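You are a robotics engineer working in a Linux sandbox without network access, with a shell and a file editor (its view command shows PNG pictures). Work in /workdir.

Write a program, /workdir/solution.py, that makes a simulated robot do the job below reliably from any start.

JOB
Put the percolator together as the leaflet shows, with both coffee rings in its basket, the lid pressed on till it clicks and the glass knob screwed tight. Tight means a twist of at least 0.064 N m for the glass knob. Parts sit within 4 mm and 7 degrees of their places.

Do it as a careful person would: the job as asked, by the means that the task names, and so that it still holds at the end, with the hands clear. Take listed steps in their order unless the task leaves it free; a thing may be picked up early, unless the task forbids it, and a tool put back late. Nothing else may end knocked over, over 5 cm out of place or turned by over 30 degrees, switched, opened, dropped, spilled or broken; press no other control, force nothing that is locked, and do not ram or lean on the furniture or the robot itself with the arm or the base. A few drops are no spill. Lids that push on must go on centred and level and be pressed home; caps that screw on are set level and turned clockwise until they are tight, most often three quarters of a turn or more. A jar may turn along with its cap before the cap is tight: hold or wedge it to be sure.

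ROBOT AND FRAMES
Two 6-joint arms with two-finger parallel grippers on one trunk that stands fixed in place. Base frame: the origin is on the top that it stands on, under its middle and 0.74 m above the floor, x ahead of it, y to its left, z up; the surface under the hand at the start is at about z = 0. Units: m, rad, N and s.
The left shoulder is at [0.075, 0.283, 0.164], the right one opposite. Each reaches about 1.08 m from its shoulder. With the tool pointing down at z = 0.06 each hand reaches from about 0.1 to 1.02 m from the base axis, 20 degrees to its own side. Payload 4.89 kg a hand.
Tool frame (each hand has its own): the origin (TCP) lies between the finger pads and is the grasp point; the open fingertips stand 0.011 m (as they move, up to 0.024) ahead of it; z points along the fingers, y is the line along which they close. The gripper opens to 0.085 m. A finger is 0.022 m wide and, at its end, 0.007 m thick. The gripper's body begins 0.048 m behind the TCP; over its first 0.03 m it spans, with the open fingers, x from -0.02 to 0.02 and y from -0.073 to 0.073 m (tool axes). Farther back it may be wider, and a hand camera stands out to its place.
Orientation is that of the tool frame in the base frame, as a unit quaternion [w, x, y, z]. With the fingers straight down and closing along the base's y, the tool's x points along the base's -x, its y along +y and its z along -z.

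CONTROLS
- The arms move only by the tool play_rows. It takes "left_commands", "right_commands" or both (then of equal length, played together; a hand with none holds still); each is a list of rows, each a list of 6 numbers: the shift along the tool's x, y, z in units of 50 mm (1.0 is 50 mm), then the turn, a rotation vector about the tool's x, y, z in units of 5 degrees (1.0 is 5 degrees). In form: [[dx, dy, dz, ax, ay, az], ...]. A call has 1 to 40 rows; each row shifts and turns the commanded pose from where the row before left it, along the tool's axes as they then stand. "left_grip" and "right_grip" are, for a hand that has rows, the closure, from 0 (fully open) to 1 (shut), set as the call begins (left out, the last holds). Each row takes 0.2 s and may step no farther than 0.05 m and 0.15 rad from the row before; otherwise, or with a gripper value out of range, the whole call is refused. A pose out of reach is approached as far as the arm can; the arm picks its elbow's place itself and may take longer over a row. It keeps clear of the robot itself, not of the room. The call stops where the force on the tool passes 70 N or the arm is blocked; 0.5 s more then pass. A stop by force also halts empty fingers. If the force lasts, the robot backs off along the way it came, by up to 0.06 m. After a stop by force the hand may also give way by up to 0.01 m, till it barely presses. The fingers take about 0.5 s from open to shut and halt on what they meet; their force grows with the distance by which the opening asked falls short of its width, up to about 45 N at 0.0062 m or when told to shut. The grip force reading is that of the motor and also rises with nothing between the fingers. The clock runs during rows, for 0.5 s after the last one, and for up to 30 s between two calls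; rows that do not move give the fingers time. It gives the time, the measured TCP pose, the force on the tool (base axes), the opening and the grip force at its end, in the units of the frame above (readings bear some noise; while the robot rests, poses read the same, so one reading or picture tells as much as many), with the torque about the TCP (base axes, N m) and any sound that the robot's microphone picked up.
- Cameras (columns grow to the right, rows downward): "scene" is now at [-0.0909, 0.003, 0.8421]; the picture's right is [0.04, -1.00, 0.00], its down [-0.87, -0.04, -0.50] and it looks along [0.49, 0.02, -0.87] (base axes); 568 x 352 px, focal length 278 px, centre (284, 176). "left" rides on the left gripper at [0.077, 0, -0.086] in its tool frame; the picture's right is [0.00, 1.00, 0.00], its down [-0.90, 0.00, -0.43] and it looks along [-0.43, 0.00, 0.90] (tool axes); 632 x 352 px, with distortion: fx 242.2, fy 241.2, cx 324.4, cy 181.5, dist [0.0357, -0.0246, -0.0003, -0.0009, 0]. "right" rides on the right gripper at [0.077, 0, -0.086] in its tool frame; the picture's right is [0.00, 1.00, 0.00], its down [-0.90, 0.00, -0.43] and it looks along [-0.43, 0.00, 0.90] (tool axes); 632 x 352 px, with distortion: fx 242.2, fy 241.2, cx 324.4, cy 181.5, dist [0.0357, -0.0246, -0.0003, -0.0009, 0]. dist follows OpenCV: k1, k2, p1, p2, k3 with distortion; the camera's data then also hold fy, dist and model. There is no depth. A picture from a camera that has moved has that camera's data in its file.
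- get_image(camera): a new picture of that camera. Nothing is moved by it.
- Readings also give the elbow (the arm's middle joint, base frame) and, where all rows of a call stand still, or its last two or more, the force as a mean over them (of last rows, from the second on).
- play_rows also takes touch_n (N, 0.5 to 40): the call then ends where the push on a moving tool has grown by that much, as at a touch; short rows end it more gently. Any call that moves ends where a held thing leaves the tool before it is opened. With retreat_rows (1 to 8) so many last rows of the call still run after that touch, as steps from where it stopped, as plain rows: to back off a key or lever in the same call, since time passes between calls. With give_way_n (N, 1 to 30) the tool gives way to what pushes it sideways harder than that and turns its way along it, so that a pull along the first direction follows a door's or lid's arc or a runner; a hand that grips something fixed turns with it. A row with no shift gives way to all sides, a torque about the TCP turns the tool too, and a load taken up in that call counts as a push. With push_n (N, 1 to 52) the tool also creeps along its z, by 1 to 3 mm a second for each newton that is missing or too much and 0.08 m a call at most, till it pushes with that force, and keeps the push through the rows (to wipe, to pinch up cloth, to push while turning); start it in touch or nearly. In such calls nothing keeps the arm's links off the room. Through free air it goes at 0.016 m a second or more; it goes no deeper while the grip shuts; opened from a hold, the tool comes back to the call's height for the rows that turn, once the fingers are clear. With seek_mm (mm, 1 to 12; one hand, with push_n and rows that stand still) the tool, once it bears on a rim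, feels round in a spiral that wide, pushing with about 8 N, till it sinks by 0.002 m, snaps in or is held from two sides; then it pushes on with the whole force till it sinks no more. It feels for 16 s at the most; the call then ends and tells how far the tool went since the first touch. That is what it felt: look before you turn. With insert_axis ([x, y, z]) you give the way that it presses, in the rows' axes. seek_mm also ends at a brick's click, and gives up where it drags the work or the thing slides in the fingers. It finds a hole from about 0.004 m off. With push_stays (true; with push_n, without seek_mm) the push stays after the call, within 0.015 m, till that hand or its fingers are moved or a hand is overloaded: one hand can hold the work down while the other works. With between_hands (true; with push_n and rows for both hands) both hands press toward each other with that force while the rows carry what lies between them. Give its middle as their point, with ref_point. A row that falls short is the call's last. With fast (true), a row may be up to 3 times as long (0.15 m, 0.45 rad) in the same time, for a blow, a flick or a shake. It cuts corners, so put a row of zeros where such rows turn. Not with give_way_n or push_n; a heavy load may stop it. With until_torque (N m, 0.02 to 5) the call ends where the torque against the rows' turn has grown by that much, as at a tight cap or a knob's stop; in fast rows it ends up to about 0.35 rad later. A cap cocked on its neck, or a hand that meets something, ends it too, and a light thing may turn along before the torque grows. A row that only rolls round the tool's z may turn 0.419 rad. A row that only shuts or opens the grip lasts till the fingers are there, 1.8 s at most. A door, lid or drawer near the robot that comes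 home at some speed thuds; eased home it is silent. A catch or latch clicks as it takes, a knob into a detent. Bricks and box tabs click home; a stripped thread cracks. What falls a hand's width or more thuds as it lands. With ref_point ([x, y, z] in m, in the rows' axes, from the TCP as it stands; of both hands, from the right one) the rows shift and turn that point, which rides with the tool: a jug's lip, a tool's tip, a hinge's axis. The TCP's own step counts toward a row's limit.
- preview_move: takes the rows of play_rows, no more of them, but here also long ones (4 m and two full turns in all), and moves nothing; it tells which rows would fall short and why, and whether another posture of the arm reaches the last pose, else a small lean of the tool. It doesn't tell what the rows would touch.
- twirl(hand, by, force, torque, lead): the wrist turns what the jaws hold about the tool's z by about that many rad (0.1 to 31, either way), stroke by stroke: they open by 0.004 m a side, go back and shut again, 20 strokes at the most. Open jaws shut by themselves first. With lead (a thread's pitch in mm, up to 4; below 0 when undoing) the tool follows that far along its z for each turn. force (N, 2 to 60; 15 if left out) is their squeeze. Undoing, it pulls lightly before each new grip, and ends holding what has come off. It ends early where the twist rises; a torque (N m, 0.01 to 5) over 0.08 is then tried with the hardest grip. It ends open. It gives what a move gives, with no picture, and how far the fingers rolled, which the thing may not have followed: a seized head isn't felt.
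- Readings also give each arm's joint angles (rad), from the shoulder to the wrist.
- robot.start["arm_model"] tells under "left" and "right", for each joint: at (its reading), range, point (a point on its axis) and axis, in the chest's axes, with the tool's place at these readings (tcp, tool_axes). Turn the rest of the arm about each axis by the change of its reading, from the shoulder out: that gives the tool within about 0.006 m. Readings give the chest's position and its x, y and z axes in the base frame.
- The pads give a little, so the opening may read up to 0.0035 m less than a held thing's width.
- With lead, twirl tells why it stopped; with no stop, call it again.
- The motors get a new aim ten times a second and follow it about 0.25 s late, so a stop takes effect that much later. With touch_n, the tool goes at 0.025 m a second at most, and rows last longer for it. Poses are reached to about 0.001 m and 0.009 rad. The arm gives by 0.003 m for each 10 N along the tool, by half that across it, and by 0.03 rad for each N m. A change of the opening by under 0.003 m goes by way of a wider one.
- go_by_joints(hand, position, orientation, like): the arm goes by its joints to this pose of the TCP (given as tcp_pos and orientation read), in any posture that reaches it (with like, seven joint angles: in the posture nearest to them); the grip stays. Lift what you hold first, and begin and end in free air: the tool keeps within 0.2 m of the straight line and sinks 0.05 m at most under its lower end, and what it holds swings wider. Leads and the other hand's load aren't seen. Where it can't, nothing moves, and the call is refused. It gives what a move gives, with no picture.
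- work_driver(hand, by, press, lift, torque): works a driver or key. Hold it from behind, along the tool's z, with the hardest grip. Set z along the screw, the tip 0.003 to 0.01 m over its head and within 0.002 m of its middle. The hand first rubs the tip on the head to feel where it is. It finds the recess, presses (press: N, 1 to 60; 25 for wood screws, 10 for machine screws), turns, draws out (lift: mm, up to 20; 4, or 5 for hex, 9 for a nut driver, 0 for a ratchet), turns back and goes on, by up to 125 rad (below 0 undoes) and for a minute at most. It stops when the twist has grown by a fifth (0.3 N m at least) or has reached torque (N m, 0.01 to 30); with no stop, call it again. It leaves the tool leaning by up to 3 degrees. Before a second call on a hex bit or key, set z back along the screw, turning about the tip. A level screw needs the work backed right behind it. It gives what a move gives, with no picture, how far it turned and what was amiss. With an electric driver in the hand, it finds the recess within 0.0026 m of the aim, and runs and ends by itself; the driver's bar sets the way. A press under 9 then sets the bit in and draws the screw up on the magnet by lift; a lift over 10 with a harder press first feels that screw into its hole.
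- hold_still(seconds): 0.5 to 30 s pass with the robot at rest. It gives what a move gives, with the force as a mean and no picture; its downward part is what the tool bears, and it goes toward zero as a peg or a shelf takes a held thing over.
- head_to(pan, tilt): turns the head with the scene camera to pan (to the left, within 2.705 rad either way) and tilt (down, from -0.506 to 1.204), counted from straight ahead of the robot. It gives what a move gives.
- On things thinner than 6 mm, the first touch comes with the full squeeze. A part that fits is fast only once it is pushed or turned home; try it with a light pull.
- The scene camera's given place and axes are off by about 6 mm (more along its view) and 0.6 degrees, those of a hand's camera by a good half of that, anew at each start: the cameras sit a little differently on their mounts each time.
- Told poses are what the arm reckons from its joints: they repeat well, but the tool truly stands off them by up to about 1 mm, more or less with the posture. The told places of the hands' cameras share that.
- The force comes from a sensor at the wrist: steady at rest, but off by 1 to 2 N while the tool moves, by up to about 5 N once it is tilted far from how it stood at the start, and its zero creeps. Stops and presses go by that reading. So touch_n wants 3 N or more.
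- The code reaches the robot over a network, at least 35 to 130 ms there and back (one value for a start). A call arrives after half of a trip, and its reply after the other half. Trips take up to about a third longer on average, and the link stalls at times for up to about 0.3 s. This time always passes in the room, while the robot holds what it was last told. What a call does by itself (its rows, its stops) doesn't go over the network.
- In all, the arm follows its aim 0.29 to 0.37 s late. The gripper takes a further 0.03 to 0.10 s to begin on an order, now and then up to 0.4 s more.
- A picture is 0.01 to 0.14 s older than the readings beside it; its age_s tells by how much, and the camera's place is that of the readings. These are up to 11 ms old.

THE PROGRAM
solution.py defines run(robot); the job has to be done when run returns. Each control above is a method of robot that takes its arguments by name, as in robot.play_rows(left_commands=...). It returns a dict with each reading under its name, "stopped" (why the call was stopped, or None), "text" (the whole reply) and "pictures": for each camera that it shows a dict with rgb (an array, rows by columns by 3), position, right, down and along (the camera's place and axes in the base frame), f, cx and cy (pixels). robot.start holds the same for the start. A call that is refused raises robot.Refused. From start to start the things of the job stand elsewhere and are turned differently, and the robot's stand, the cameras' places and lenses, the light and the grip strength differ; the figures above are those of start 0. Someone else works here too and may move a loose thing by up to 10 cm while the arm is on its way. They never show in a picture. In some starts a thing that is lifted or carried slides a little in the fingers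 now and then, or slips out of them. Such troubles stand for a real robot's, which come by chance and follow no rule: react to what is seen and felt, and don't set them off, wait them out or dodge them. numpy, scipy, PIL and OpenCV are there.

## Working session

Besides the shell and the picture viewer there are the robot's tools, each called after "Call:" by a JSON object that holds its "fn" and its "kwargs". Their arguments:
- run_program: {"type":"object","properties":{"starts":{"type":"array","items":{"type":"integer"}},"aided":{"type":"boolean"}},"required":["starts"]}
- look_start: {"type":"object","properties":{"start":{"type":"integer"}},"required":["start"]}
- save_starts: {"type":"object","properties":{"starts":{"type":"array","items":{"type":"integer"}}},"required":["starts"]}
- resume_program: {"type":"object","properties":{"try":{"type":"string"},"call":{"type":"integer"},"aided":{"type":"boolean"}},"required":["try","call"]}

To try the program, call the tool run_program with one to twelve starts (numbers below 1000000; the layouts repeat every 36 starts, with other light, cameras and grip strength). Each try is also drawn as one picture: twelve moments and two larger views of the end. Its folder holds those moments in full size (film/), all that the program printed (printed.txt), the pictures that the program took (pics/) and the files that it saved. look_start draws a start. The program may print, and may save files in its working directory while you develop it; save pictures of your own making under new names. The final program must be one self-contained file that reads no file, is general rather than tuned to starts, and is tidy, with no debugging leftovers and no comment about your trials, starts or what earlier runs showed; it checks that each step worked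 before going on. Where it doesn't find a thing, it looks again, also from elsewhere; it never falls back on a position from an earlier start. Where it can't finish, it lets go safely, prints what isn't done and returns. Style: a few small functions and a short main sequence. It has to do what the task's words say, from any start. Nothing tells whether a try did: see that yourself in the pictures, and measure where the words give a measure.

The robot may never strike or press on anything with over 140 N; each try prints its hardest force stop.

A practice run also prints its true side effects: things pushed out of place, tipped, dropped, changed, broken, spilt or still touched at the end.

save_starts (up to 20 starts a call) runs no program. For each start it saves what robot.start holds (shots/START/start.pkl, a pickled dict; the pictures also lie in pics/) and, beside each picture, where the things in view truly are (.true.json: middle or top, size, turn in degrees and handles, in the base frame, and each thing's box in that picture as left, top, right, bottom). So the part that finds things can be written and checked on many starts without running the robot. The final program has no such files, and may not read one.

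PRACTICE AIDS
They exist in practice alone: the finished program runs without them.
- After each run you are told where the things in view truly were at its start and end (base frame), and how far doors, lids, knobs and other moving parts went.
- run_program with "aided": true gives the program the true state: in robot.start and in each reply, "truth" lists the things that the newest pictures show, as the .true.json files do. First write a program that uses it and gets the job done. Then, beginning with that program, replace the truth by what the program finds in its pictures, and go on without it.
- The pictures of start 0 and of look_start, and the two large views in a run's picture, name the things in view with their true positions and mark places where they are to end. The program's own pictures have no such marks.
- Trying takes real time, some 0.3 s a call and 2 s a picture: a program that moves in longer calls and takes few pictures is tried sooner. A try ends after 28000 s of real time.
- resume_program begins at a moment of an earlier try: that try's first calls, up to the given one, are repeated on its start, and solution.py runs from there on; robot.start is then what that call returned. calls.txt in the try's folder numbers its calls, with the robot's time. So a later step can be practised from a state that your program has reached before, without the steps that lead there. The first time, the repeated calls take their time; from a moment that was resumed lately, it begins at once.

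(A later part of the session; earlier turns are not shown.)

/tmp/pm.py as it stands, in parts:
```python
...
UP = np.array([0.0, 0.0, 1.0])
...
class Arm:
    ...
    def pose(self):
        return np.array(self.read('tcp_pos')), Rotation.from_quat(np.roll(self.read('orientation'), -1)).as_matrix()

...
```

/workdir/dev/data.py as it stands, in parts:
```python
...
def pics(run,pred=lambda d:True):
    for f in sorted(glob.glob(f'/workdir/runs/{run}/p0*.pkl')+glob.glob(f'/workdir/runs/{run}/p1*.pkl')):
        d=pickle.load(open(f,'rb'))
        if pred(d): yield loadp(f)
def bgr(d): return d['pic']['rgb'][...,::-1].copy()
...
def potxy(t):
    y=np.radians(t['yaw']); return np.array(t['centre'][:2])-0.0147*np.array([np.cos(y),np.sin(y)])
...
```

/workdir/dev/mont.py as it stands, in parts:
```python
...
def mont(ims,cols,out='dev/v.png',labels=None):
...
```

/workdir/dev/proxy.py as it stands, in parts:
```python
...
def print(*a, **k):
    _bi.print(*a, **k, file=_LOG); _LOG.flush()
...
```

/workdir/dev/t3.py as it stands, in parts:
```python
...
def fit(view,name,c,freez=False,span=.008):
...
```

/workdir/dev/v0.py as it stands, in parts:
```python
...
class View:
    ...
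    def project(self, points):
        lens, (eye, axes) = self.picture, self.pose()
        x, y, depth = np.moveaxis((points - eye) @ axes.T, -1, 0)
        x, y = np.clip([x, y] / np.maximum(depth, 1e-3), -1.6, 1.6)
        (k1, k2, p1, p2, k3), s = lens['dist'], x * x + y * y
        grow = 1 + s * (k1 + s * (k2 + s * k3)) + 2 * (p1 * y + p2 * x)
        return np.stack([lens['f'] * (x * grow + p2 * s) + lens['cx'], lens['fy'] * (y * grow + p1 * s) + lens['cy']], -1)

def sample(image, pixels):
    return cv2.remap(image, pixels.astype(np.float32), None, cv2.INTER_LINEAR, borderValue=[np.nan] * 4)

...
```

```bash
cd /workdir && cat dev/collect.py dev/proxy.py dev/data.py
```

```text
SURVEY = ((0.1, 0.40, -1.6), (-0.45, 0.42, -1.6), (-1.0, 0.33, -1.2), (-0.75, 0.55, 0.0), (-0.2, 0.42, 2.6))

class World:
    def __init__(s, robot):
        s.robot = robot; s.T = {}; s.L, s.R = Arm(robot, 'left'), Arm(robot, 'right'); s.note(robot.start['truth'])
    def note(s, truth):
        for t in sorted(truth, key=lambda t: 'pot' not in t['name']):
            n = _SHORT(t['name'])
            if n != 'pot' and (t['foot_top_z'][0] > 0.03 or 'pot' in s.T and distance(s.pot(), t['centre']) < 0.05): continue
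            if n == 'ring':
                old = [k for k in ('ring', 'ring2') if k in s.T]
                near = [k for k in old if distance(s.T[k]['centre'], t['centre']) < 0.03]
                n = near[0] if near else ('ring' if 'ring' not in s.T else 'ring2' if 'ring2' not in s.T else min(old, key=lambda k: distance(s.T[k]['centre'], t['centre'])))
            s.T[n] = t
    def look(s, arm, tag):
        s.robot.tag = tag
        t = s.robot.get_image(camera=arm.side)['truth']; s.note(t); return t
    def pot(s):
        t = s.T['pot']; return np.array(t['centre'][:2]) - 0.0147 * heading(np.radians(t['yaw']))
    def obstacles(s, but):
        K = {p.name: p for p in LEAFLET_ORDER}
        return [(s.pot(), 0.09, 0.17)] + [(np.array(t['centre'][:2]), K[n.strip('2')].radius, K[n.strip('2')].height) for n, t in s.T.items() if n.strip('2') in K and n != but]

def survey(w, arm):
    for angle, r, turn in SURVEY:
        xy = arm.base + r * heading(arm.sign * angle)
        if not arm.travel(at(xy, 0.32), arm.sign * (angle + turn)): print('survey short', arm.side, angle)
        w.look(arm, 'survey')

def calib(w, arm):
    pot = w.pot(); m = arm.middle_yaw(pot)
    for turn, z, off in ((-1.57, 0.25, 0.077), (0, 0.33, 0.077), (0, 0.22, 0.077), (0, 0.25, 0.0), (1.57, 0.25, 0.077), (1.57, 0.25, 0.0)):
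        route = arm.route(at(pot + off * heading(m + turn), z), m + turn, height=0.22)
        if not arm.reaches(route): print('calib skip', arm.side, turn, z, off); continue
        if not arm.follow(route): raise Trouble('calib ' + arm.reading['text'][:300])
        w.look(arm, 'calib')

def take(w, part, key):
    for attempt in range(4):
        if key not in w.T: raise Trouble(key + ' unknown')
        t = w.T[key]; xy = np.array(t['centre'][:2])
        if t['tilt'] > 20: raise Trouble(f'{key} lies {t}')
        arm, other = (w.L, w.R) if xy[1] > 0 else (w.R, w.L)
        other.park(); arm.grip(part.gap)
        plan = plan_grasp(arm, part, xy, w.obstacles(key))
        if plan is None: raise Trouble('no plan ' + key)
        yaw, lean = plan; axes = facing(yaw, lean); p = grasp_pose(part, xy, axes)
        print('take', key, xy, arm.side, 'yaw', round(yaw, 2), 'lean', lean, 'room', round(clearance(p, axes, part.gap, w.obstacles(key)), 3))
        if clearance(p, axes, part.gap, w.obstacles(key)) < 0: raise Trouble('no room')
        if not lean:
            arm.travel(at(xy + 0.077 * heading(yaw), 0.21 if part is not STEM else 0.24), yaw); w.look(arm, 'top ' + key)
            if distance(w.T[key]['centre'], xy) > 0.004: print('MOVED top', key, xy, w.T[key]); continue
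            ok = arm.follow([(at(xy, arm.aim[0][2]), axes), (p - 0.09 * axes[:, 2], axes)], step=0.02)
        else:
            ok = arm.travel(p - 0.09 * axes[:, 2], yaw, lean)
        if not ok: raise Trouble('travel ' + arm.reading['text'][:300])
        w.look(arm, 'far ' + key)
        if distance(w.T[key]['centre'], xy) > 0.004: print('MOVED far', key, xy, w.T[key]); continue
        arm.move(p - 0.04 * axes[:, 2]); w.look(arm, 'near ' + key)
        if distance(w.T[key]['centre'], xy) > 0.004: print('MOVED near', key, xy, w.T[key]); continue
        arm.line_up(p - 0.025 * axes[:, 2], axes)
        if arm.feel(p): print('touched early')
        arm.grip(0); w.note(arm.reading['truth'])
        if not arm.holds(part):
            print('MISSED', key, arm.read('opening'), w.T[key]); arm.grip(part.gap); arm.move(p - 0.09 * axes[:, 2]); w.look(arm, 'miss'); continue
        arm.move(p + 0.03 * UP, step=0.015); w.look(arm, 'held ' + key)
        if not lean: 
            if arm.holds(part): return arm
            print('LOST on lift', key, w.T[key]); continue
        a0, r0 = arm.polar(xy)
        spots = [arm.base + r * heading(a0 + d) for r in (0.29, 0.33, 0.37) for d in np.arange(-0.9, 0.91, 0.15)]
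        obs = w.obstacles(key) + [(np.zeros(2), 0.1, 1), (w.pot(), 0.11, 1)]
        spot = max(spots, key=lambda s: min(0.05, min(distance(s, c) - r - part.radius for c, r, h in obs)) - 0.1 * distance(s, xy) - max(0, s[0] - 0.38) - max(0, 0.08 - s[0]) - max(0, abs(s[1]) - 0.5))
        axes2 = facing(yaw + arm.polar(spot)[0] - a0, lean); q = grasp_pose(part, spot, axes2)
        ok = arm.travel(q + 0.02 * UP, yaw + arm.polar(spot)[0] - a0, lean, height=part.grasp + 0.19)
        if not arm.holds(part): print('LOST in fetch', key)
        arm.feel(q - 0.01 * UP); arm.grip(part.gap); arm.move(arm.aim[0] - 0.09 * axes2[:, 2])
        old = w.T.pop(key); w.T[key] = dict(old, centre=[*spot, 0]); w.look(arm, 'fetched ' + key)
        print('fetched', ok, spot.round(3), w.T[key]['centre'], w.T[key]['tilt'])
    raise Trouble('take ' + key)

def put(w, arm, part, key):
    pot = w.pot(); top = part.grasp + max(part.mouth, 0.172) + 0.03
    for turn in ((2.7, 2.3, 1.9, 1.5) if part is KNOB else (0, -0.5 * -arm.sign, 0.5 * -arm.sign, 1.0 * arm.sign, -1.0 * arm.sign)):
        yaw = arm.middle_yaw(pot) + turn; axes = facing(yaw)
        if arm.reaches(arm.route(at(pot + 0.077 * heading(yaw), top), yaw, height=part.grasp + 0.275) + [(at(pot, top), axes), (at(pot, part.grasp + part.release - 0.01), axes)]): break
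        print('put skip', turn)
    else: raise Trouble('no yaw')
    if not arm.travel(at(pot + 0.077 * heading(yaw), top), yaw, height=part.grasp + 0.275): print('carry stopped', arm.reading['stopped'])
    tr = w.look(arm, 'nadir ' + key)
    if distance(pot, w.pot()) > 0.004: print('POT MOVED', pot, w.pot())
    pot = w.pot()
    if not arm.holds(part):
        print('LOST on way', key, arm.read('opening'), w.T.get(key)); return False
    mine = [t for t in tr if _SHORT(t['name']) == part.name and t['centre'][2] > 0.17]
    off = np.array(mine[0]['centre']) - arm.pose()[0] + (part.grasp - part.height / 2) * UP if mine else np.zeros(3)
    print('in hand', key, (axes.T @ off * 1000).round(1), mine and mine[0]['tilt'])
    xy = pot - off[:2]
    arm.line_up(at(xy, part.grasp + part.mouth + 0.008 - off[2]), axes); w.look(arm, 'mouth ' + key)
    drop = part.release - part.seat > 0.01
    t = arm.feel(at(xy, part.grasp + part.release - off[2] - (0 if drop else 0.008)))
    e = arm.pose()[0] - at(xy, part.grasp + part.release - off[2])
    print('put', key, t, (e * 1000).round(1))
    if e[2] > 0.004: raise Trouble('stuck ' + key)
    if part is LID:
        arm.play([STILL] * 10, push_n=22)
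    if part is KNOB:
        for stroke in range(2):
            arm.play([STILL] * 3, push_n=12)
            j0 = arm.read('joint angles')[6]
            arm.play([[0, 0, 0, 0, 0, np.degrees(0.135 if stroke else 0.145) / 5]] * 37 + [STILL] * 2, push_n=12, until_torque=0.1)
            print('stroke', round(arm.read('joint angles')[6] - j0, 2), arm.read('tcp_pos'), arm.read('wrist_torque'))
            if stroke == 0:
                z = arm.pose()[0]; arm.grip(0.044); arm.aim = arm.pose(); arm.travel(z + 0.012 * UP, yaw, height=0); arm.line_up(z, axes); arm.grip(0)
        for i in range(1):
            arm.play([[0, 0, 0, 0, 0, np.degrees(0.03) / 5]] + [STILL] * 3, push_n=12); print('more', arm.read('wrist_torque'), [(_SHORT(t['name']), t['yaw'], t['foot_top_z'][0]) for t in arm.reading['truth'] if _SHORT(t['name']) in ('knob', 'lid', 'pot')])
    arm.grip(part.width + (0.005 if part is RING else 0.012))
    if part in (LID, KNOB): arm.aim = arm.pose()
    arm.move(at(xy, max(0.235, arm.aim[0][2] + 0.04)), step=0.02); tr = w.look(arm, 'after ' + key)
    print('after', [(_SHORT(t['name']), t['foot_top_z'][0], t['tilt']) for t in tr if distance(t['centre'], pot) < 0.03])
    return True

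def run(robot):
    w = World(robot)
    try:
        w.R.park(); w.L.park()
        for arm in (w.R, w.L):
            survey(w, arm); calib(w, arm)
            if arm is w.R: arm.park()
        second = False
        for part in LEAFLET_ORDER:
            key = part.name + ('2' if part is RING and second else ''); second = part is RING
            for i in range(3):
                arm = take(w, part, key)
                if put(w, arm, part, key): w.T[key] = dict(w.T[key], centre=[9, 9 * (1 + len(key)), 0]); break
                w.T.pop(key); survey(w, arm); print('found again', w.T.get(key))
        print('DONE')
    except Trouble as e:
        print('TROUBLE', e)


# ---------------------------------------------------------------- DEV ONLY
import pickle as _pk, sys as _sys, builtins as _bi
_run = run
_LOG = open('log.txt', 'w')
_SHORT = lambda n: n.split()[-1].replace('plate', 'spreader')
def print(*a, **k):
    _bi.print(*a, **k, file=_LOG); _LOG.flush()
class _Proxy:
    def __init__(s, r):
        s._r, s.start, s.Refused, s.n, s.last, s.trace, s.tag = r, r.start, r.Refused, 0, r.start, [], ''
    def __getattr__(s, name):
        def call(**k):
            f = _sys._getframe(1); stack = []
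            while f and f.f_code.co_name != 'run':
                p = f.f_locals.get('part')
                stack.append(f.f_code.co_name + (f'[{p.name}]' if hasattr(p, 'name') else '')); f = f.f_back
            where = '>'.join(x for x in reversed(stack) if not x.startswith(('<', 'play', 'follow')))
            r = getattr(s._r, name)(**k); s.n += 1
            if name == 'get_image':
                pic = dict(r['pictures'][k['camera']]); pic['rgb'] = cv2.imencode('.png', pic['rgb'])[1]
                _pk.dump(dict(pic=pic, truth=r.get('truth'), where=where, tag=s.tag, side=k['camera'], state={a: b for a, b in s.last.items() if a != 'pictures'}), open(f'p{s.n:04d}.pkl', 'wb'))
                print(f'  #{s.n} picture {where} {s.tag}')
            elif name != 'preview_move':
                s.last = r
                side = 'left' if 'left_commands' in k or k.get('hand') == 'left' else 'right'
                heard = [l for l in r['text'].split('\n') if l.startswith('heard')]
                s.trace.append(dict(n=s.n, where=where, side=side, r={a: b for a, b in r.items() if a not in ('pictures', 'text')}, heard=heard))
                if heard or r['stopped']:
                    print(f"  #{s.n} t={r['t']} {where} {r[side + '_tcp_pos']} w={r[side + '_opening']} {heard or ''} {(r['stopped'] or '')[:95]}")
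            return r
        return call
def run(robot):
    p = _Proxy(robot)
    try:
        _run(p)
    finally:
        _pk.dump(p.trace, open('trace.pkl', 'wb'))
import pickle,glob,cv2,numpy as np,sys
sys.path.insert(0,'/workdir/dev')
def loadp(f):
    d=pickle.load(open(f,'rb')); p=d['pic']
    if p['rgb'].ndim<3: p['rgb']=cv2.imdecode(p['rgb'],1)
    d['file']=f
    return d
def pics(run,pred=lambda d:True):
    for f in sorted(glob.glob(f'/workdir/runs/{run}/p0*.pkl')+glob.glob(f'/workdir/runs/{run}/p1*.pkl')):
        d=pickle.load(open(f,'rb'))
        if pred(d): yield loadp(f)
def bgr(d): return d['pic']['rgb'][...,::-1].copy()
short=lambda n: n.split()[-1].replace('plate','spreader')
import json
def layout(s):
    out=[]
    for f in sorted(glob.glob(f'/workdir/shots/{s}/pics/*.true.json')):
        T=json.load(open(f))
        T=T if isinstance(T,list) else [v for v in T.values() if isinstance(v,list) and v and isinstance(v[0],dict)][0] if any(isinstance(v,list) and v and isinstance(v[0],dict) for v in T.values()) else []
        for t in T:
            c=t.get('centre') or t.get('middle')
            if not any(o['name']==t['name'] and np.allclose(o['centre'],c,atol=.002) for o in out): out.append(dict(t,centre=c))
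    return out
def potxy(t):
    y=np.radians(t['yaw']); return np.array(t['centre'][:2])-0.0147*np.array([np.cos(y),np.sin(y)])
RUNS=[f'016_start{s}' for s in (1,23,21,2)]+[f'017_start{s}' for s in range(3,13)]
def target(d,name):
    """truth entry of the part that the picture is about"""
    s=d['side']; p=np.array(d['state'][s+'_tcp_pos']); c=[t for t in d['truth'] if short(t['name'])==name]
    if not c: return None
    ref=d['pic']['position'] if d['tag'].startswith('top') else p
    return min(c,key=lambda t:np.linalg.norm((np.array(t['centre'])-ref)*[1,1,0.0 if d['tag'].startswith('top') else .3]))
from scipy.spatial.transform import Rotation as _Ro
_a=np.radians(25.45); CAMAX=np.array([[0,1,0],[-np.cos(_a),0,-np.sin(_a)],[-np.sin(_a),0,np.cos(_a)]])
MODE=['tcp']
_loadp=loadp
def loadp(f):
    d=_loadp(f); s=d['side']; p=d['pic']; st=d['state']
    R=_Ro.from_quat(np.roll(st[s+'_orientation'],-1)).as_matrix()
    if MODE[0]=='told': return d
    p['position']=np.array(st[s+'_tcp_pos'])+R@[.077,0,-.086]
    if MODE[0]=='tcp': p['right'],p['down'],p['along']=CAMAX@R.T
    return d
```

```bash
cd /workdir && cat dev/v0.py dev/t1.py dev/t3.py; nproc; free -g
```

```text
import numpy as np, cv2
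from scipy import ndimage
from scipy.optimize import least_squares
from scipy.spatial.transform import Rotation
UP=np.array([0,0,1.])
ANGLES = np.linspace(0, 2 * np.pi, 90, endpoint=False)
AROUND = np.stack([np.cos(ANGLES), np.sin(ANGLES), 0 * ANGLES], 1)

class View:
    def __init__(self, picture, mount):
        self.picture, self.mount = picture, mount
        rgb = cv2.GaussianBlur(picture['rgb'].astype(np.float32), (0, 0), 0.7)
        logs = np.log(rgb + 8)
        red, green, blue = np.moveaxis(logs, 2, 0)
        colour = np.dstack([logs.mean(2), blue - red, green - red])
        wood = np.median(colour[(colour[..., 1] < -0.35) & (colour[..., 0] > 3.7)], axis=0)
        self.colour = colour - wood
        k = np.exp(wood[1:])
        self.pale = (rgb[..., 2] - k[0] * rgb[..., 0]).astype(np.float32)
        self.dark = -rgb[..., 0] / 2
        self.edges = self.pale
    def pose(self):
        axes = np.array([self.picture[k] for k in ('right', 'down', 'along')])
        return self.picture['position'] + self.mount[:3] @ axes, Rotation.from_rotvec(self.mount[3:6]).as_matrix() @ axes
    def project(self, points):
        lens, (eye, axes) = self.picture, self.pose()
        x, y, depth = np.moveaxis((points - eye) @ axes.T, -1, 0)
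        x, y = np.clip([x, y] / np.maximum(depth, 1e-3), -1.6, 1.6)
        (k1, k2, p1, p2, k3), s = lens['dist'], x * x + y * y
        grow = 1 + s * (k1 + s * (k2 + s * k3)) + 2 * (p1 * y + p2 * x)
        return np.stack([lens['f'] * (x * grow + p2 * s) + lens['cx'], lens['fy'] * (y * grow + p1 * s) + lens['cy']], -1)

def sample(image, pixels):
    return cv2.remap(image, pixels.astype(np.float32), None, cv2.INTER_LINEAR, borderValue=[np.nan] * 4)

def outline(hull, marks, centre, eye):
    """offsets of visible edge points from the centre and their outward directions"""
    circles = np.array(hull)
    reach = (AROUND @ (centre - eye) + circles[:, :1]) / (eye[2] - centre[2] - circles[:, 1:2])
    chosen = circles[np.argmax(reach, 0)]
    rings = [chosen] + [np.tile(m, (len(AROUND), 1)) for m in marks]
    r, z = np.concatenate(rings).T[:2]
    out = np.tile(AROUND, (len(rings), 1))
    return r[:, None] * out + z[:, None] * UP, out * np.where(np.arange(len(r)) < len(AROUND), 1, -1)[:, None]

def trace(view, points, out, band=3.0):
    pixels = view.project(points)
    along = view.project(points + 1e-3 * np.cross(UP, out)) - pixels
    normals = along[:, ::-1] * [-1, 1] / np.linalg.norm(along, axis=1, keepdims=True)
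    steps = np.arange(-band - 0.75, band + 0.76, 0.25)
    strip = sample(view.edges, pixels[:, None] + steps[:, None] * normals[:, None])
    slope = strip[:, :-4] - strip[:, 4:]; seen = np.isfinite(slope).all(1); slope = np.maximum(np.nan_to_num(slope), 0)
    best = slope.argmax(1); peak = slope.max(1)
    w = np.maximum(slope - 0.8 * peak[:, None], 0) * (abs(np.arange(slope.shape[1]) - best[:, None]) <= 4) + 1e-9
    shift = w @ steps[2:-2] / w.sum(1)
    good = (best > 0) & (best < slope.shape[1] - 1) & seen
    return pixels + shift[:, None] * normals, normals, good * peak / (peak + 4)
import sys; sys.path.insert(0,'dev')
from data import *; from v0 import *
np.set_printoptions(precision=2,suppress=True,linewidth=170)
def coarse(view,hull,centre,span=.008,step=.001):
    g=np.arange(-span,span+1e-6,step); best=[]
    off,out=outline(hull,[],centre,view.pose()[0]); off,out=off[::2],out[::2]
    C=centre+np.stack([*np.meshgrid(g,g),0*np.meshgrid(g,g)[0]],-1).reshape(-1,1,3)
    a=sample(view.edges,view.project(C+off-.0008*out)); b=sample(view.edges,view.project(C+off+.0008*out))
    s=np.nan_to_num(a-b); s=(s/(abs(s)+25)).mean(1)
    return C[s.argmax(),0]
def calibrate(views,pot,R=0.051,Z=0.16,free=True,sil=True):
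    mount=views[0].mount; mount[:]=0
    hull=[(R,Z),(0.0625,0.0)]
    cs=[coarse(v,hull[:1],pot) for v in views]; p=np.r_[np.zeros(6),np.mean(cs,0)[:2],0,0]
    for it in range(3):
        obs=[]
        for v,c in zip(views,cs):
            if it: c=np.r_[p[6:8],p[8]]
            off,out=outline(hull,[],c,v.pose()[0]); keep=off[:,2]>.1; off,out=off[keep],out[keep]
            obs.append((v,off,out,*trace(v,c+off+p[9]*out,out,3 if it==0 else 2)))
        def res(p):
            mount[:]=p[:6]
            return np.concatenate([w*((v.project(p[6:9]+off+p[9]*out)-px)*n).sum(1) for v,off,out,px,n,w in obs]+[p[:3]/.003*.3,p[3:6]/.006*.3,[p[8]/(.003 if free else 1e-5)*.3,p[9]/.001*.3]])
        r=least_squares(res,p,loss='soft_l1',f_scale=.3,x_scale=.001); p=r.x
    mount[:]=p[:6]
    return p,np.sqrt(np.median(r.fun**2))
if __name__=='__main__':
  M={}
  for run in RUNS:
    for side in ('left','right'):
        ds=list(pics(run,lambda d:d['tag']=='calib' and d['side']==side))
        P=[potxy([t for t in d['truth'] if short(t['name'])=='pot'][0]) for d in ds]
        if np.ptp(P,axis=0).max()>.003: print(run,side,'moved'); continue
        mount=np.zeros(6); views=[View(d['pic'],mount) for d in ds]
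        p,e=calibrate(views,np.r_[P[0],0]); M[run,side]=p
        print(run[4:],side[0],len(ds),p[:3]*1e3,np.degrees(p[3:6]),'pot err',(p[6:8]-P[0])*1e3,'z,r',p[8:]*1e3,round(e,2))
  pickle.dump(M,open('dev/mounts.pkl','wb'))
import sys; sys.path.insert(0,'dev')
from t1 import *
from scipy.spatial.transform import Rotation as Ro
SH=dict(stem=([(0.0396,0.004)],[]), spring=([(0.0063,0.001),(0.0063,0.019)],[]), basket=([(0.040,0.054)],[(0.0045,0.054)]),
  ring=([(0.0296,0.0205)],[(0.009,0.022)]), spreader=([(0.0413,0.0088)],[(0.0045,0.022)]), lid=([(0.0526,0.0108)],[(0.011,0.038)]),
  knob=([(0.0163,0.011),(0.0145,0.027)],[]), pot=([(0.0505,0.16)],[]), potlid=([(0.0526,0.1628)],[(0.011,0.190)]), tip=([(0.0033,0.172)],[]))
GR=dict(stem=.16,spring=.033,basket=.06,ring=.031,spreader=.034,lid=.051,knob=.0385)
HT=dict(stem=.168,spring=.02,basket=.054,ring=.022,spreader=.022,lid=.038,knob=.033)
def fit(view,name,c,freez=False,span=.008):
    view.edges=view.dark if name=='spring' else view.pale
    hull,marks=SH[name]; c=coarse(view,hull,np.array(c,float),span); p=np.r_[c,0]
    for band in (3,2):
        off,out=outline(hull,marks,p[:3],view.pose()[0]); px,n,w=trace(view,p[:3]+off,out,band)
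        m=np.repeat(np.arange(1+len(marks)),90); w=w*np.where(m,0.5,1)
        def res(p): return np.r_[w*((view.project(p[:3]+off+(p[3]*(m==0))[:,None]*out)-px)*n).sum(1),(p[2]-c[2])/(.02 if freez else 1e-5),p[3]/(1e-5 if freez else .002)]
        r=least_squares(res,p,loss='soft_l1',f_scale=.3,x_scale=.001); p=r.x
    return p,np.mean((w*(np.abs(r.fun[:-2])<.6))[:90])
def tool(st,s): return np.array(st[s+'_tcp_pos']),Ro.from_quat(np.roll(st[s+'_orientation'],-1)).as_matrix()
if __name__=='__main__':
    out=[]
    for run in RUNS:
        tr=pickle.load(open(f'runs/{run}/trace.pkl','rb'))
        MT={}; PR={}
        for side in ('left','right'):
            ds=list(pics(run,lambda d:d['tag']=='calib' and d['side']==side))
            P=[potxy([t for t in d['truth'] if short(t['name'])=='pot'][0]) for d in ds]
            if np.ptp(P,axis=0).max()>.003 or len(ds)<6: continue
            mount=np.zeros(6); views=[View(d['pic'],mount) for d in ds]
            a,b=[fit(views[i],'pot',[*P[0],0])[0][:2] for i in (0,4)]
            PR[side]=tool(ds[0]['state'],side)[1][:2,:2].T@(a-b)/2
            calibrate(views,np.r_[P[0],0],R=.0505,free=False); MT[side]=mount.copy()
        cur={}
        for d in pics(run,lambda d:d['tag'].split()[0] in('top','far','near','held','nadir','mouth')):
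            k,key=d['tag'].split(); n=key.strip('2'); s=d['side']
            if s not in MT: continue
            t=target(d,n); tp,tR=tool(d['state'],s)
            if t is None: continue
            base=np.array(t['centre'])-[0,0,HT[n]/2]
            if k=='top': cur={}
            if 'mouth' in cur: cur={}
            e=cur[k]=dict(tp=tp,tR=tR,base=base,file=d['file'])
            for cal,mount in (('raw',np.zeros(6)),('cal',MT[s])):
                v=View(d['pic'],mount)
                if k in('top','far','near'): e[cal]=fit(v,n,[*base[:2],0])
                if k in('held','nadir'): e[cal]=fit(v,n,base); e[cal+'z']=fit(v,n,base,True)
                if k=='nadir':
                    P=potxy([t for t in d['truth'] if short(t['name'])=='pot'][0]); e['P']=P
                    e[cal+'pot']=fit(v,'potlid' if n=='knob' else 'pot',[*P,0])
            if k=='mouth' and 'top' in cur and 'near' in cur:
                num=int(d['file'][-8:-4]); hn=int(cur['held']['file'][-8:-4])
                g=[x for x in tr if x['n']<hn and 'grip' in x['where']][-1]; cur['grasp']=tool(g['r'],s)
                hs=[]
                for x in tr:
                    if num-6<=x['n']<num:
                        c=[t for t in x['r']['truth'] if short(t['name'])==n]; p=np.array(x['r'][s+'_tcp_pos'])
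                        if c: hs.append(min((np.array(t['centre'])-p for t in c),key=np.linalg.norm))
                cur['h']=np.mean(hs,0); cur['pair']=PR[s]; out.append((run,n,s,cur))
    pickle.dump(out,open('dev/e2e.pkl','wb'))
2
               total        used        free      shared  buff/cache   available
Mem:               3           0           3           0           0           3
Swap:              0           0           0
```

```bash
cd /workdir && cat dev/mont.py dev/geo.py dev/tr.py; python - <<'E'
import sys; sys.path.insert(0,'dev')
from data import *
ds=list(pics('017_start7',lambda d:d['tag']=='survey'))
import numpy as np
ims=[bgr(d) for d in ds]
rows=[np.hstack(ims[i:i+2]) for i in range(0,6,2)]
cv2.imwrite('dev/v.png',np.vstack(rows))
print(len(ds)); print(ds[0]['truth'][0]); print(ds[0]['pic'].keys())
E
```

```text
import cv2,numpy as np,sys
def mont(ims,cols,out='dev/v.png',labels=None):
    h=max(i.shape[0] for i in ims); w=max(i.shape[1] for i in ims)
    rows=(len(ims)+cols-1)//cols
    m=np.zeros((rows*h,cols*w,3),np.uint8)
    for k,i in enumerate(ims):
        r,c=divmod(k,cols); m[r*h:r*h+i.shape[0],c*w:c*w+i.shape[1]]=i
        if labels: cv2.putText(m,str(labels[k]),(c*w+3,r*h+14),0,0.5,(0,255,0),1)
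    cv2.imwrite(out,m)
import numpy as np,cv2,pickle
def camR(p): return np.array([p['right'],p['down'],p['along']],float)
def proj(p,X):
    X=np.asarray(X,float); c=(X-p['position'])@camR(p).T
    x=c[...,0]/c[...,2]; y=c[...,1]/c[...,2]
    k1,k2,p1,p2,k3=p.get('dist',np.zeros(5)); r2=x*x+y*y
    s=1+k1*r2+k2*r2**2+k3*r2**3
    xd=x*s+2*p1*x*y+p2*(r2+2*x*x); yd=y*s+p1*(r2+2*y*y)+2*p2*x*y
    return np.stack([p['f']*xd+p['cx'],p.get('fy',p['f'])*yd+p['cy']],-1)
def rect(p,c,half,res,e1=(1,0,0),e2=(0,1,0)):
    n=int(round(half/res)); g=np.arange(-n,n+1)*res
    X=np.array(c)+g[None,:,None]*np.array(e1)-g[:,None,None]*np.array(e2)
    uv=proj(p,X).astype(np.float32)
    return cv2.remap(p['rgb'],uv[...,0],uv[...,1],cv2.INTER_CUBIC)[...,::-1].copy()
def load(n): return pickle.load(open(n+'.pkl','rb'))['pic']
def grid(im,res,step=0.01):
    n=im.shape[0]//2; o=im.copy(); s=step/res
    for k in range(-int(n/s),int(n/s)+1):
        a=int(round(n+k*s)); col=(0,255,0) if k else (0,0,255)
        cv2.line(o,(a,0),(a,2*n),col,1); cv2.line(o,(0,a),(2*n,a),col,1)
    return cv2.addWeighted(o,0.3,im,0.7,0)
def side(p,c,half,res):
    d=np.array(c)-p['position']; d[2]=0; d/=np.linalg.norm(d)
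    return rect(p,c,half,res,(d[1],-d[0],0),(0,0,1))
import sys,pickle,numpy as np
sys.path.insert(0,'/workdir/dev')
from data import *
def moves(run,name):
    tr=pickle.load(open(f'/workdir/runs/{run}/trace.pkl','rb')); last=None
    for e in tr:
        t=[t for t in e['r'].get('truth') or [] if short(t['name'])==name]
        if t:
            c=np.array(t[0]['centre'])
            if last is None or np.abs(c-last).max()>.0015:
                r=e['r']; s=e['side']; print(e['n'],e['where'],s,r[s+'_tcp_pos'],r[s+'_ft_force'],'->',c,t[0]['yaw'],t[0]['tilt']); last=c
def span(run,a,b,name=None):
    for e in pickle.load(open(f'/workdir/runs/{run}/trace.pkl','rb')):
        if a<=e['n']<=b:
            r=e['r']; s=e['side']; print(e['n'],e['where'][-34:],s[0],r[s+'_tcp_pos'],r[s+'_ft_force'],r[s+'_opening'],r[s+'_grasp_force'],(r['stopped'] or '')[:20],e['heard'] or '',[(t['centre'],t['tilt']) for t in r.get('truth') or [] if short(t['name'])==name])
if __name__=='__main__':
    if sys.argv[2].isdigit(): span(sys.argv[1],int(sys.argv[2]),int(sys.argv[3]),*sys.argv[4:])
    else: moves(sys.argv[1],sys.argv[2])
10
{'name': 'percolator pot', 'centre': [0.326, 0.044, 0.08], 'size': [0.188, 0.125, 0.16], 'yaw': 3.0, 'tilt': 0, 'foot_top_z': [0.0, 0.16]}
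dict_keys(['position', 'right', 'down', 'along', 'f', 'cx', 'cy', 'fy', 'dist', 'model', 'age_s', 'rgb'])
```

View /workdir/dev/v.png

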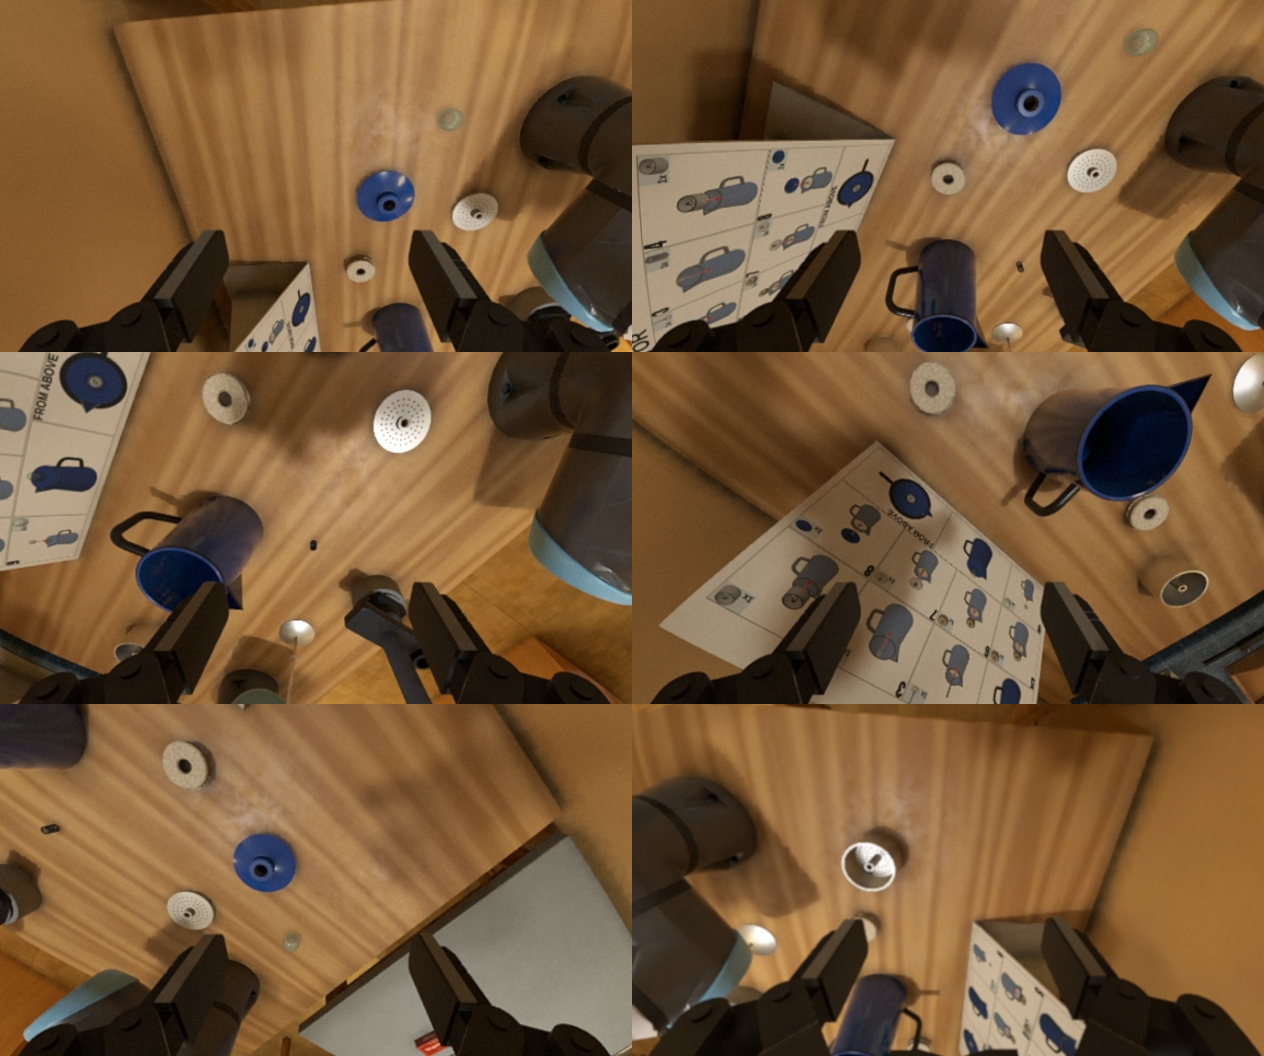

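```bash
cd /workdir && cat > dev/t9.py <<'E'
import sys; sys.path.insert(0,'dev')
from t3 import *
import collections
S=collections.defaultdict(list); W=[]
DISC=dict(stem=(.025,.008),spring=(.001,.012),basket=(.038,.054),ring=(.02,.022),spreader=(.027,.013),lid=(.035,.02),knob=(.008,.022),pot=(.049,.16))
crops=collections.defaultdict(list)
for run in RUNS:
    for d in pics(run,lambda d:d['tag']=='survey'):
        v=View(d['pic'],np.zeros(6))
        rgb=d['pic']['rgb'].astype(float); logs=np.log(rgb+8); col=np.dstack([logs.mean(2),logs[...,2]-logs[...,0],logs[...,1]-logs[...,0]])
        W.append(np.median((col-v.colour).reshape(-1,3),0))
        for t in d['truth']:
            n=short(t['name'])
            if n not in DISC or t['foot_top_z'][0]>.01: continue
            c=np.r_[potxy(t) if n=='pot' else t['centre'][:2],0]
            px=v.project(c+UP*DISC[n][1])
            if not(20<px[0]<612 and 20<px[1]<220): continue
            p,q=fit(v,n,c,span=.012)
            s=sample(v.colour,v.project(p[:3]+DISC[n][0]*AROUND+DISC[n][1]*UP)[None])[0]
            S[n].append([*np.nanmedian(s,0),q,np.linalg.norm(v.pose()[0]-c)])
            x,y=v.project(p[:3]+UP*DISC[n][1]).round().astype(int); im=cv2.copyMakeBorder(bgr(d),60,60,60,60,0)
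            crops[n].append(im[y+20:y+100,x+20:x+100])
W=np.array(W); print('wood',np.percentile(W,[0,5,50,95,100],axis=0).T)
for n,a in S.items():
    a=np.array(a); print(n,len(a)); 
    for k,nm in enumerate(['L','b','g','q','dist']): print('   ',nm,np.nanpercentile(a[:,k],[2,10,50,90,98]))
    print('    g-.4b',np.nanpercentile(a[:,2]-.4*a[:,1],[2,10,50,90,98]))
from mont import mont
rng=np.random.default_rng(0)
mont([crops[n][i] for n in ('stem','spreader','basket','knob','spring','ring') for i in rng.choice(len(crops[n]),16,replace=False)],16)
E
python dev/t9.py
```

```text
wood [[ 4.37  4.48  4.69  4.92  5.02]
 [-0.92 -0.87 -0.78 -0.66 -0.56]
 [-0.37 -0.35 -0.3  -0.25 -0.23]]
spreader 59
    L [0.06 0.17 0.55 0.76 0.83]
    b [0.41 0.5  0.63 0.76 0.79]
    g [0.13 0.18 0.25 0.29 0.31]
    q [0.6  0.71 0.85 0.9  0.92]
    dist [0.41 0.42 0.5  0.58 0.61]
    g-.4b [-0.04 -0.03 -0.01  0.01  0.02]
lid 49
    L [-0.54 -0.47 -0.34 -0.24 -0.19]
    b [1.23 1.36 1.56 1.64 1.68]
    g [0.41 0.47 0.58 0.62 0.65]
    q [0.54 0.63 0.79 0.85 0.88]
    dist [0.41 0.42 0.46 0.57 0.59]
    g-.4b [-0.09 -0.08 -0.06 -0.03 -0.  ]
knob 48
    L [-0.04  0.11  0.19  0.3   0.37]
    b [0.37 0.42 0.48 0.54 0.61]
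    g [0.18 0.21 0.23 0.25 0.26]
    q [0.39 0.47 0.59 0.71 0.79]
    dist [0.41 0.41 0.47 0.58 0.64]
    g-.4b [0.01 0.02 0.04 0.05 0.06]
pot 27
    L [-0.38 -0.36 -0.27 -0.2  -0.16]
    b [0.88 1.13 1.31 1.52 1.6 ]
    g [0.25 0.35 0.45 0.55 0.6 ]
    q [0.45 0.59 0.82 0.86 0.88]
    dist [0.41 0.42 0.44 0.45 0.48]
    g-.4b [-0.11 -0.11 -0.07 -0.05 -0.03]
stem 49
    L [0.02 0.27 0.42 0.56 0.58]
    b [0.26 0.43 0.51 0.62 0.65]
    g [0.07 0.15 0.2  0.23 0.25]
    q [0.48 0.57 0.68 0.75 0.79]
    dist [0.41 0.41 0.48 0.56 0.59]
    g-.4b [-0.04 -0.03 -0.01  0.    0.01]
spring 52
    L [-1.31 -1.06 -0.7  -0.38 -0.25]
    b [0.16 0.21 0.52 0.74 0.82]
    g [0.02 0.08 0.16 0.25 0.29]
    q [0.62 0.77 0.82 0.87 0.88]
    dist [0.41 0.41 0.47 0.57 0.68]
    g-.4b [-0.06 -0.06 -0.04 -0.01  0.01]
ring 102
    L [-0.08  0.33  0.47  0.58  0.66]
    b [0.28 0.43 0.48 0.56 0.59]
    g [0.1  0.17 0.19 0.22 0.23]
    q [0.52 0.62 0.74 0.81 0.84]
    dist [0.41 0.42 0.48 0.6  0.65]
    g-.4b [-0.01 -0.01 -0.    0.01  0.01]
basket 45
    L [0.16 0.39 0.57 0.73 0.81]
    b [0.4  0.48 0.66 0.74 0.77]
    g [0.14 0.18 0.25 0.28 0.31]
    q [0.55 0.73 0.87 0.91 0.92]
    dist [0.41 0.41 0.44 0.49 0.56]
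    g-.4b [-0.04 -0.03 -0.02  0.    0.01]
```

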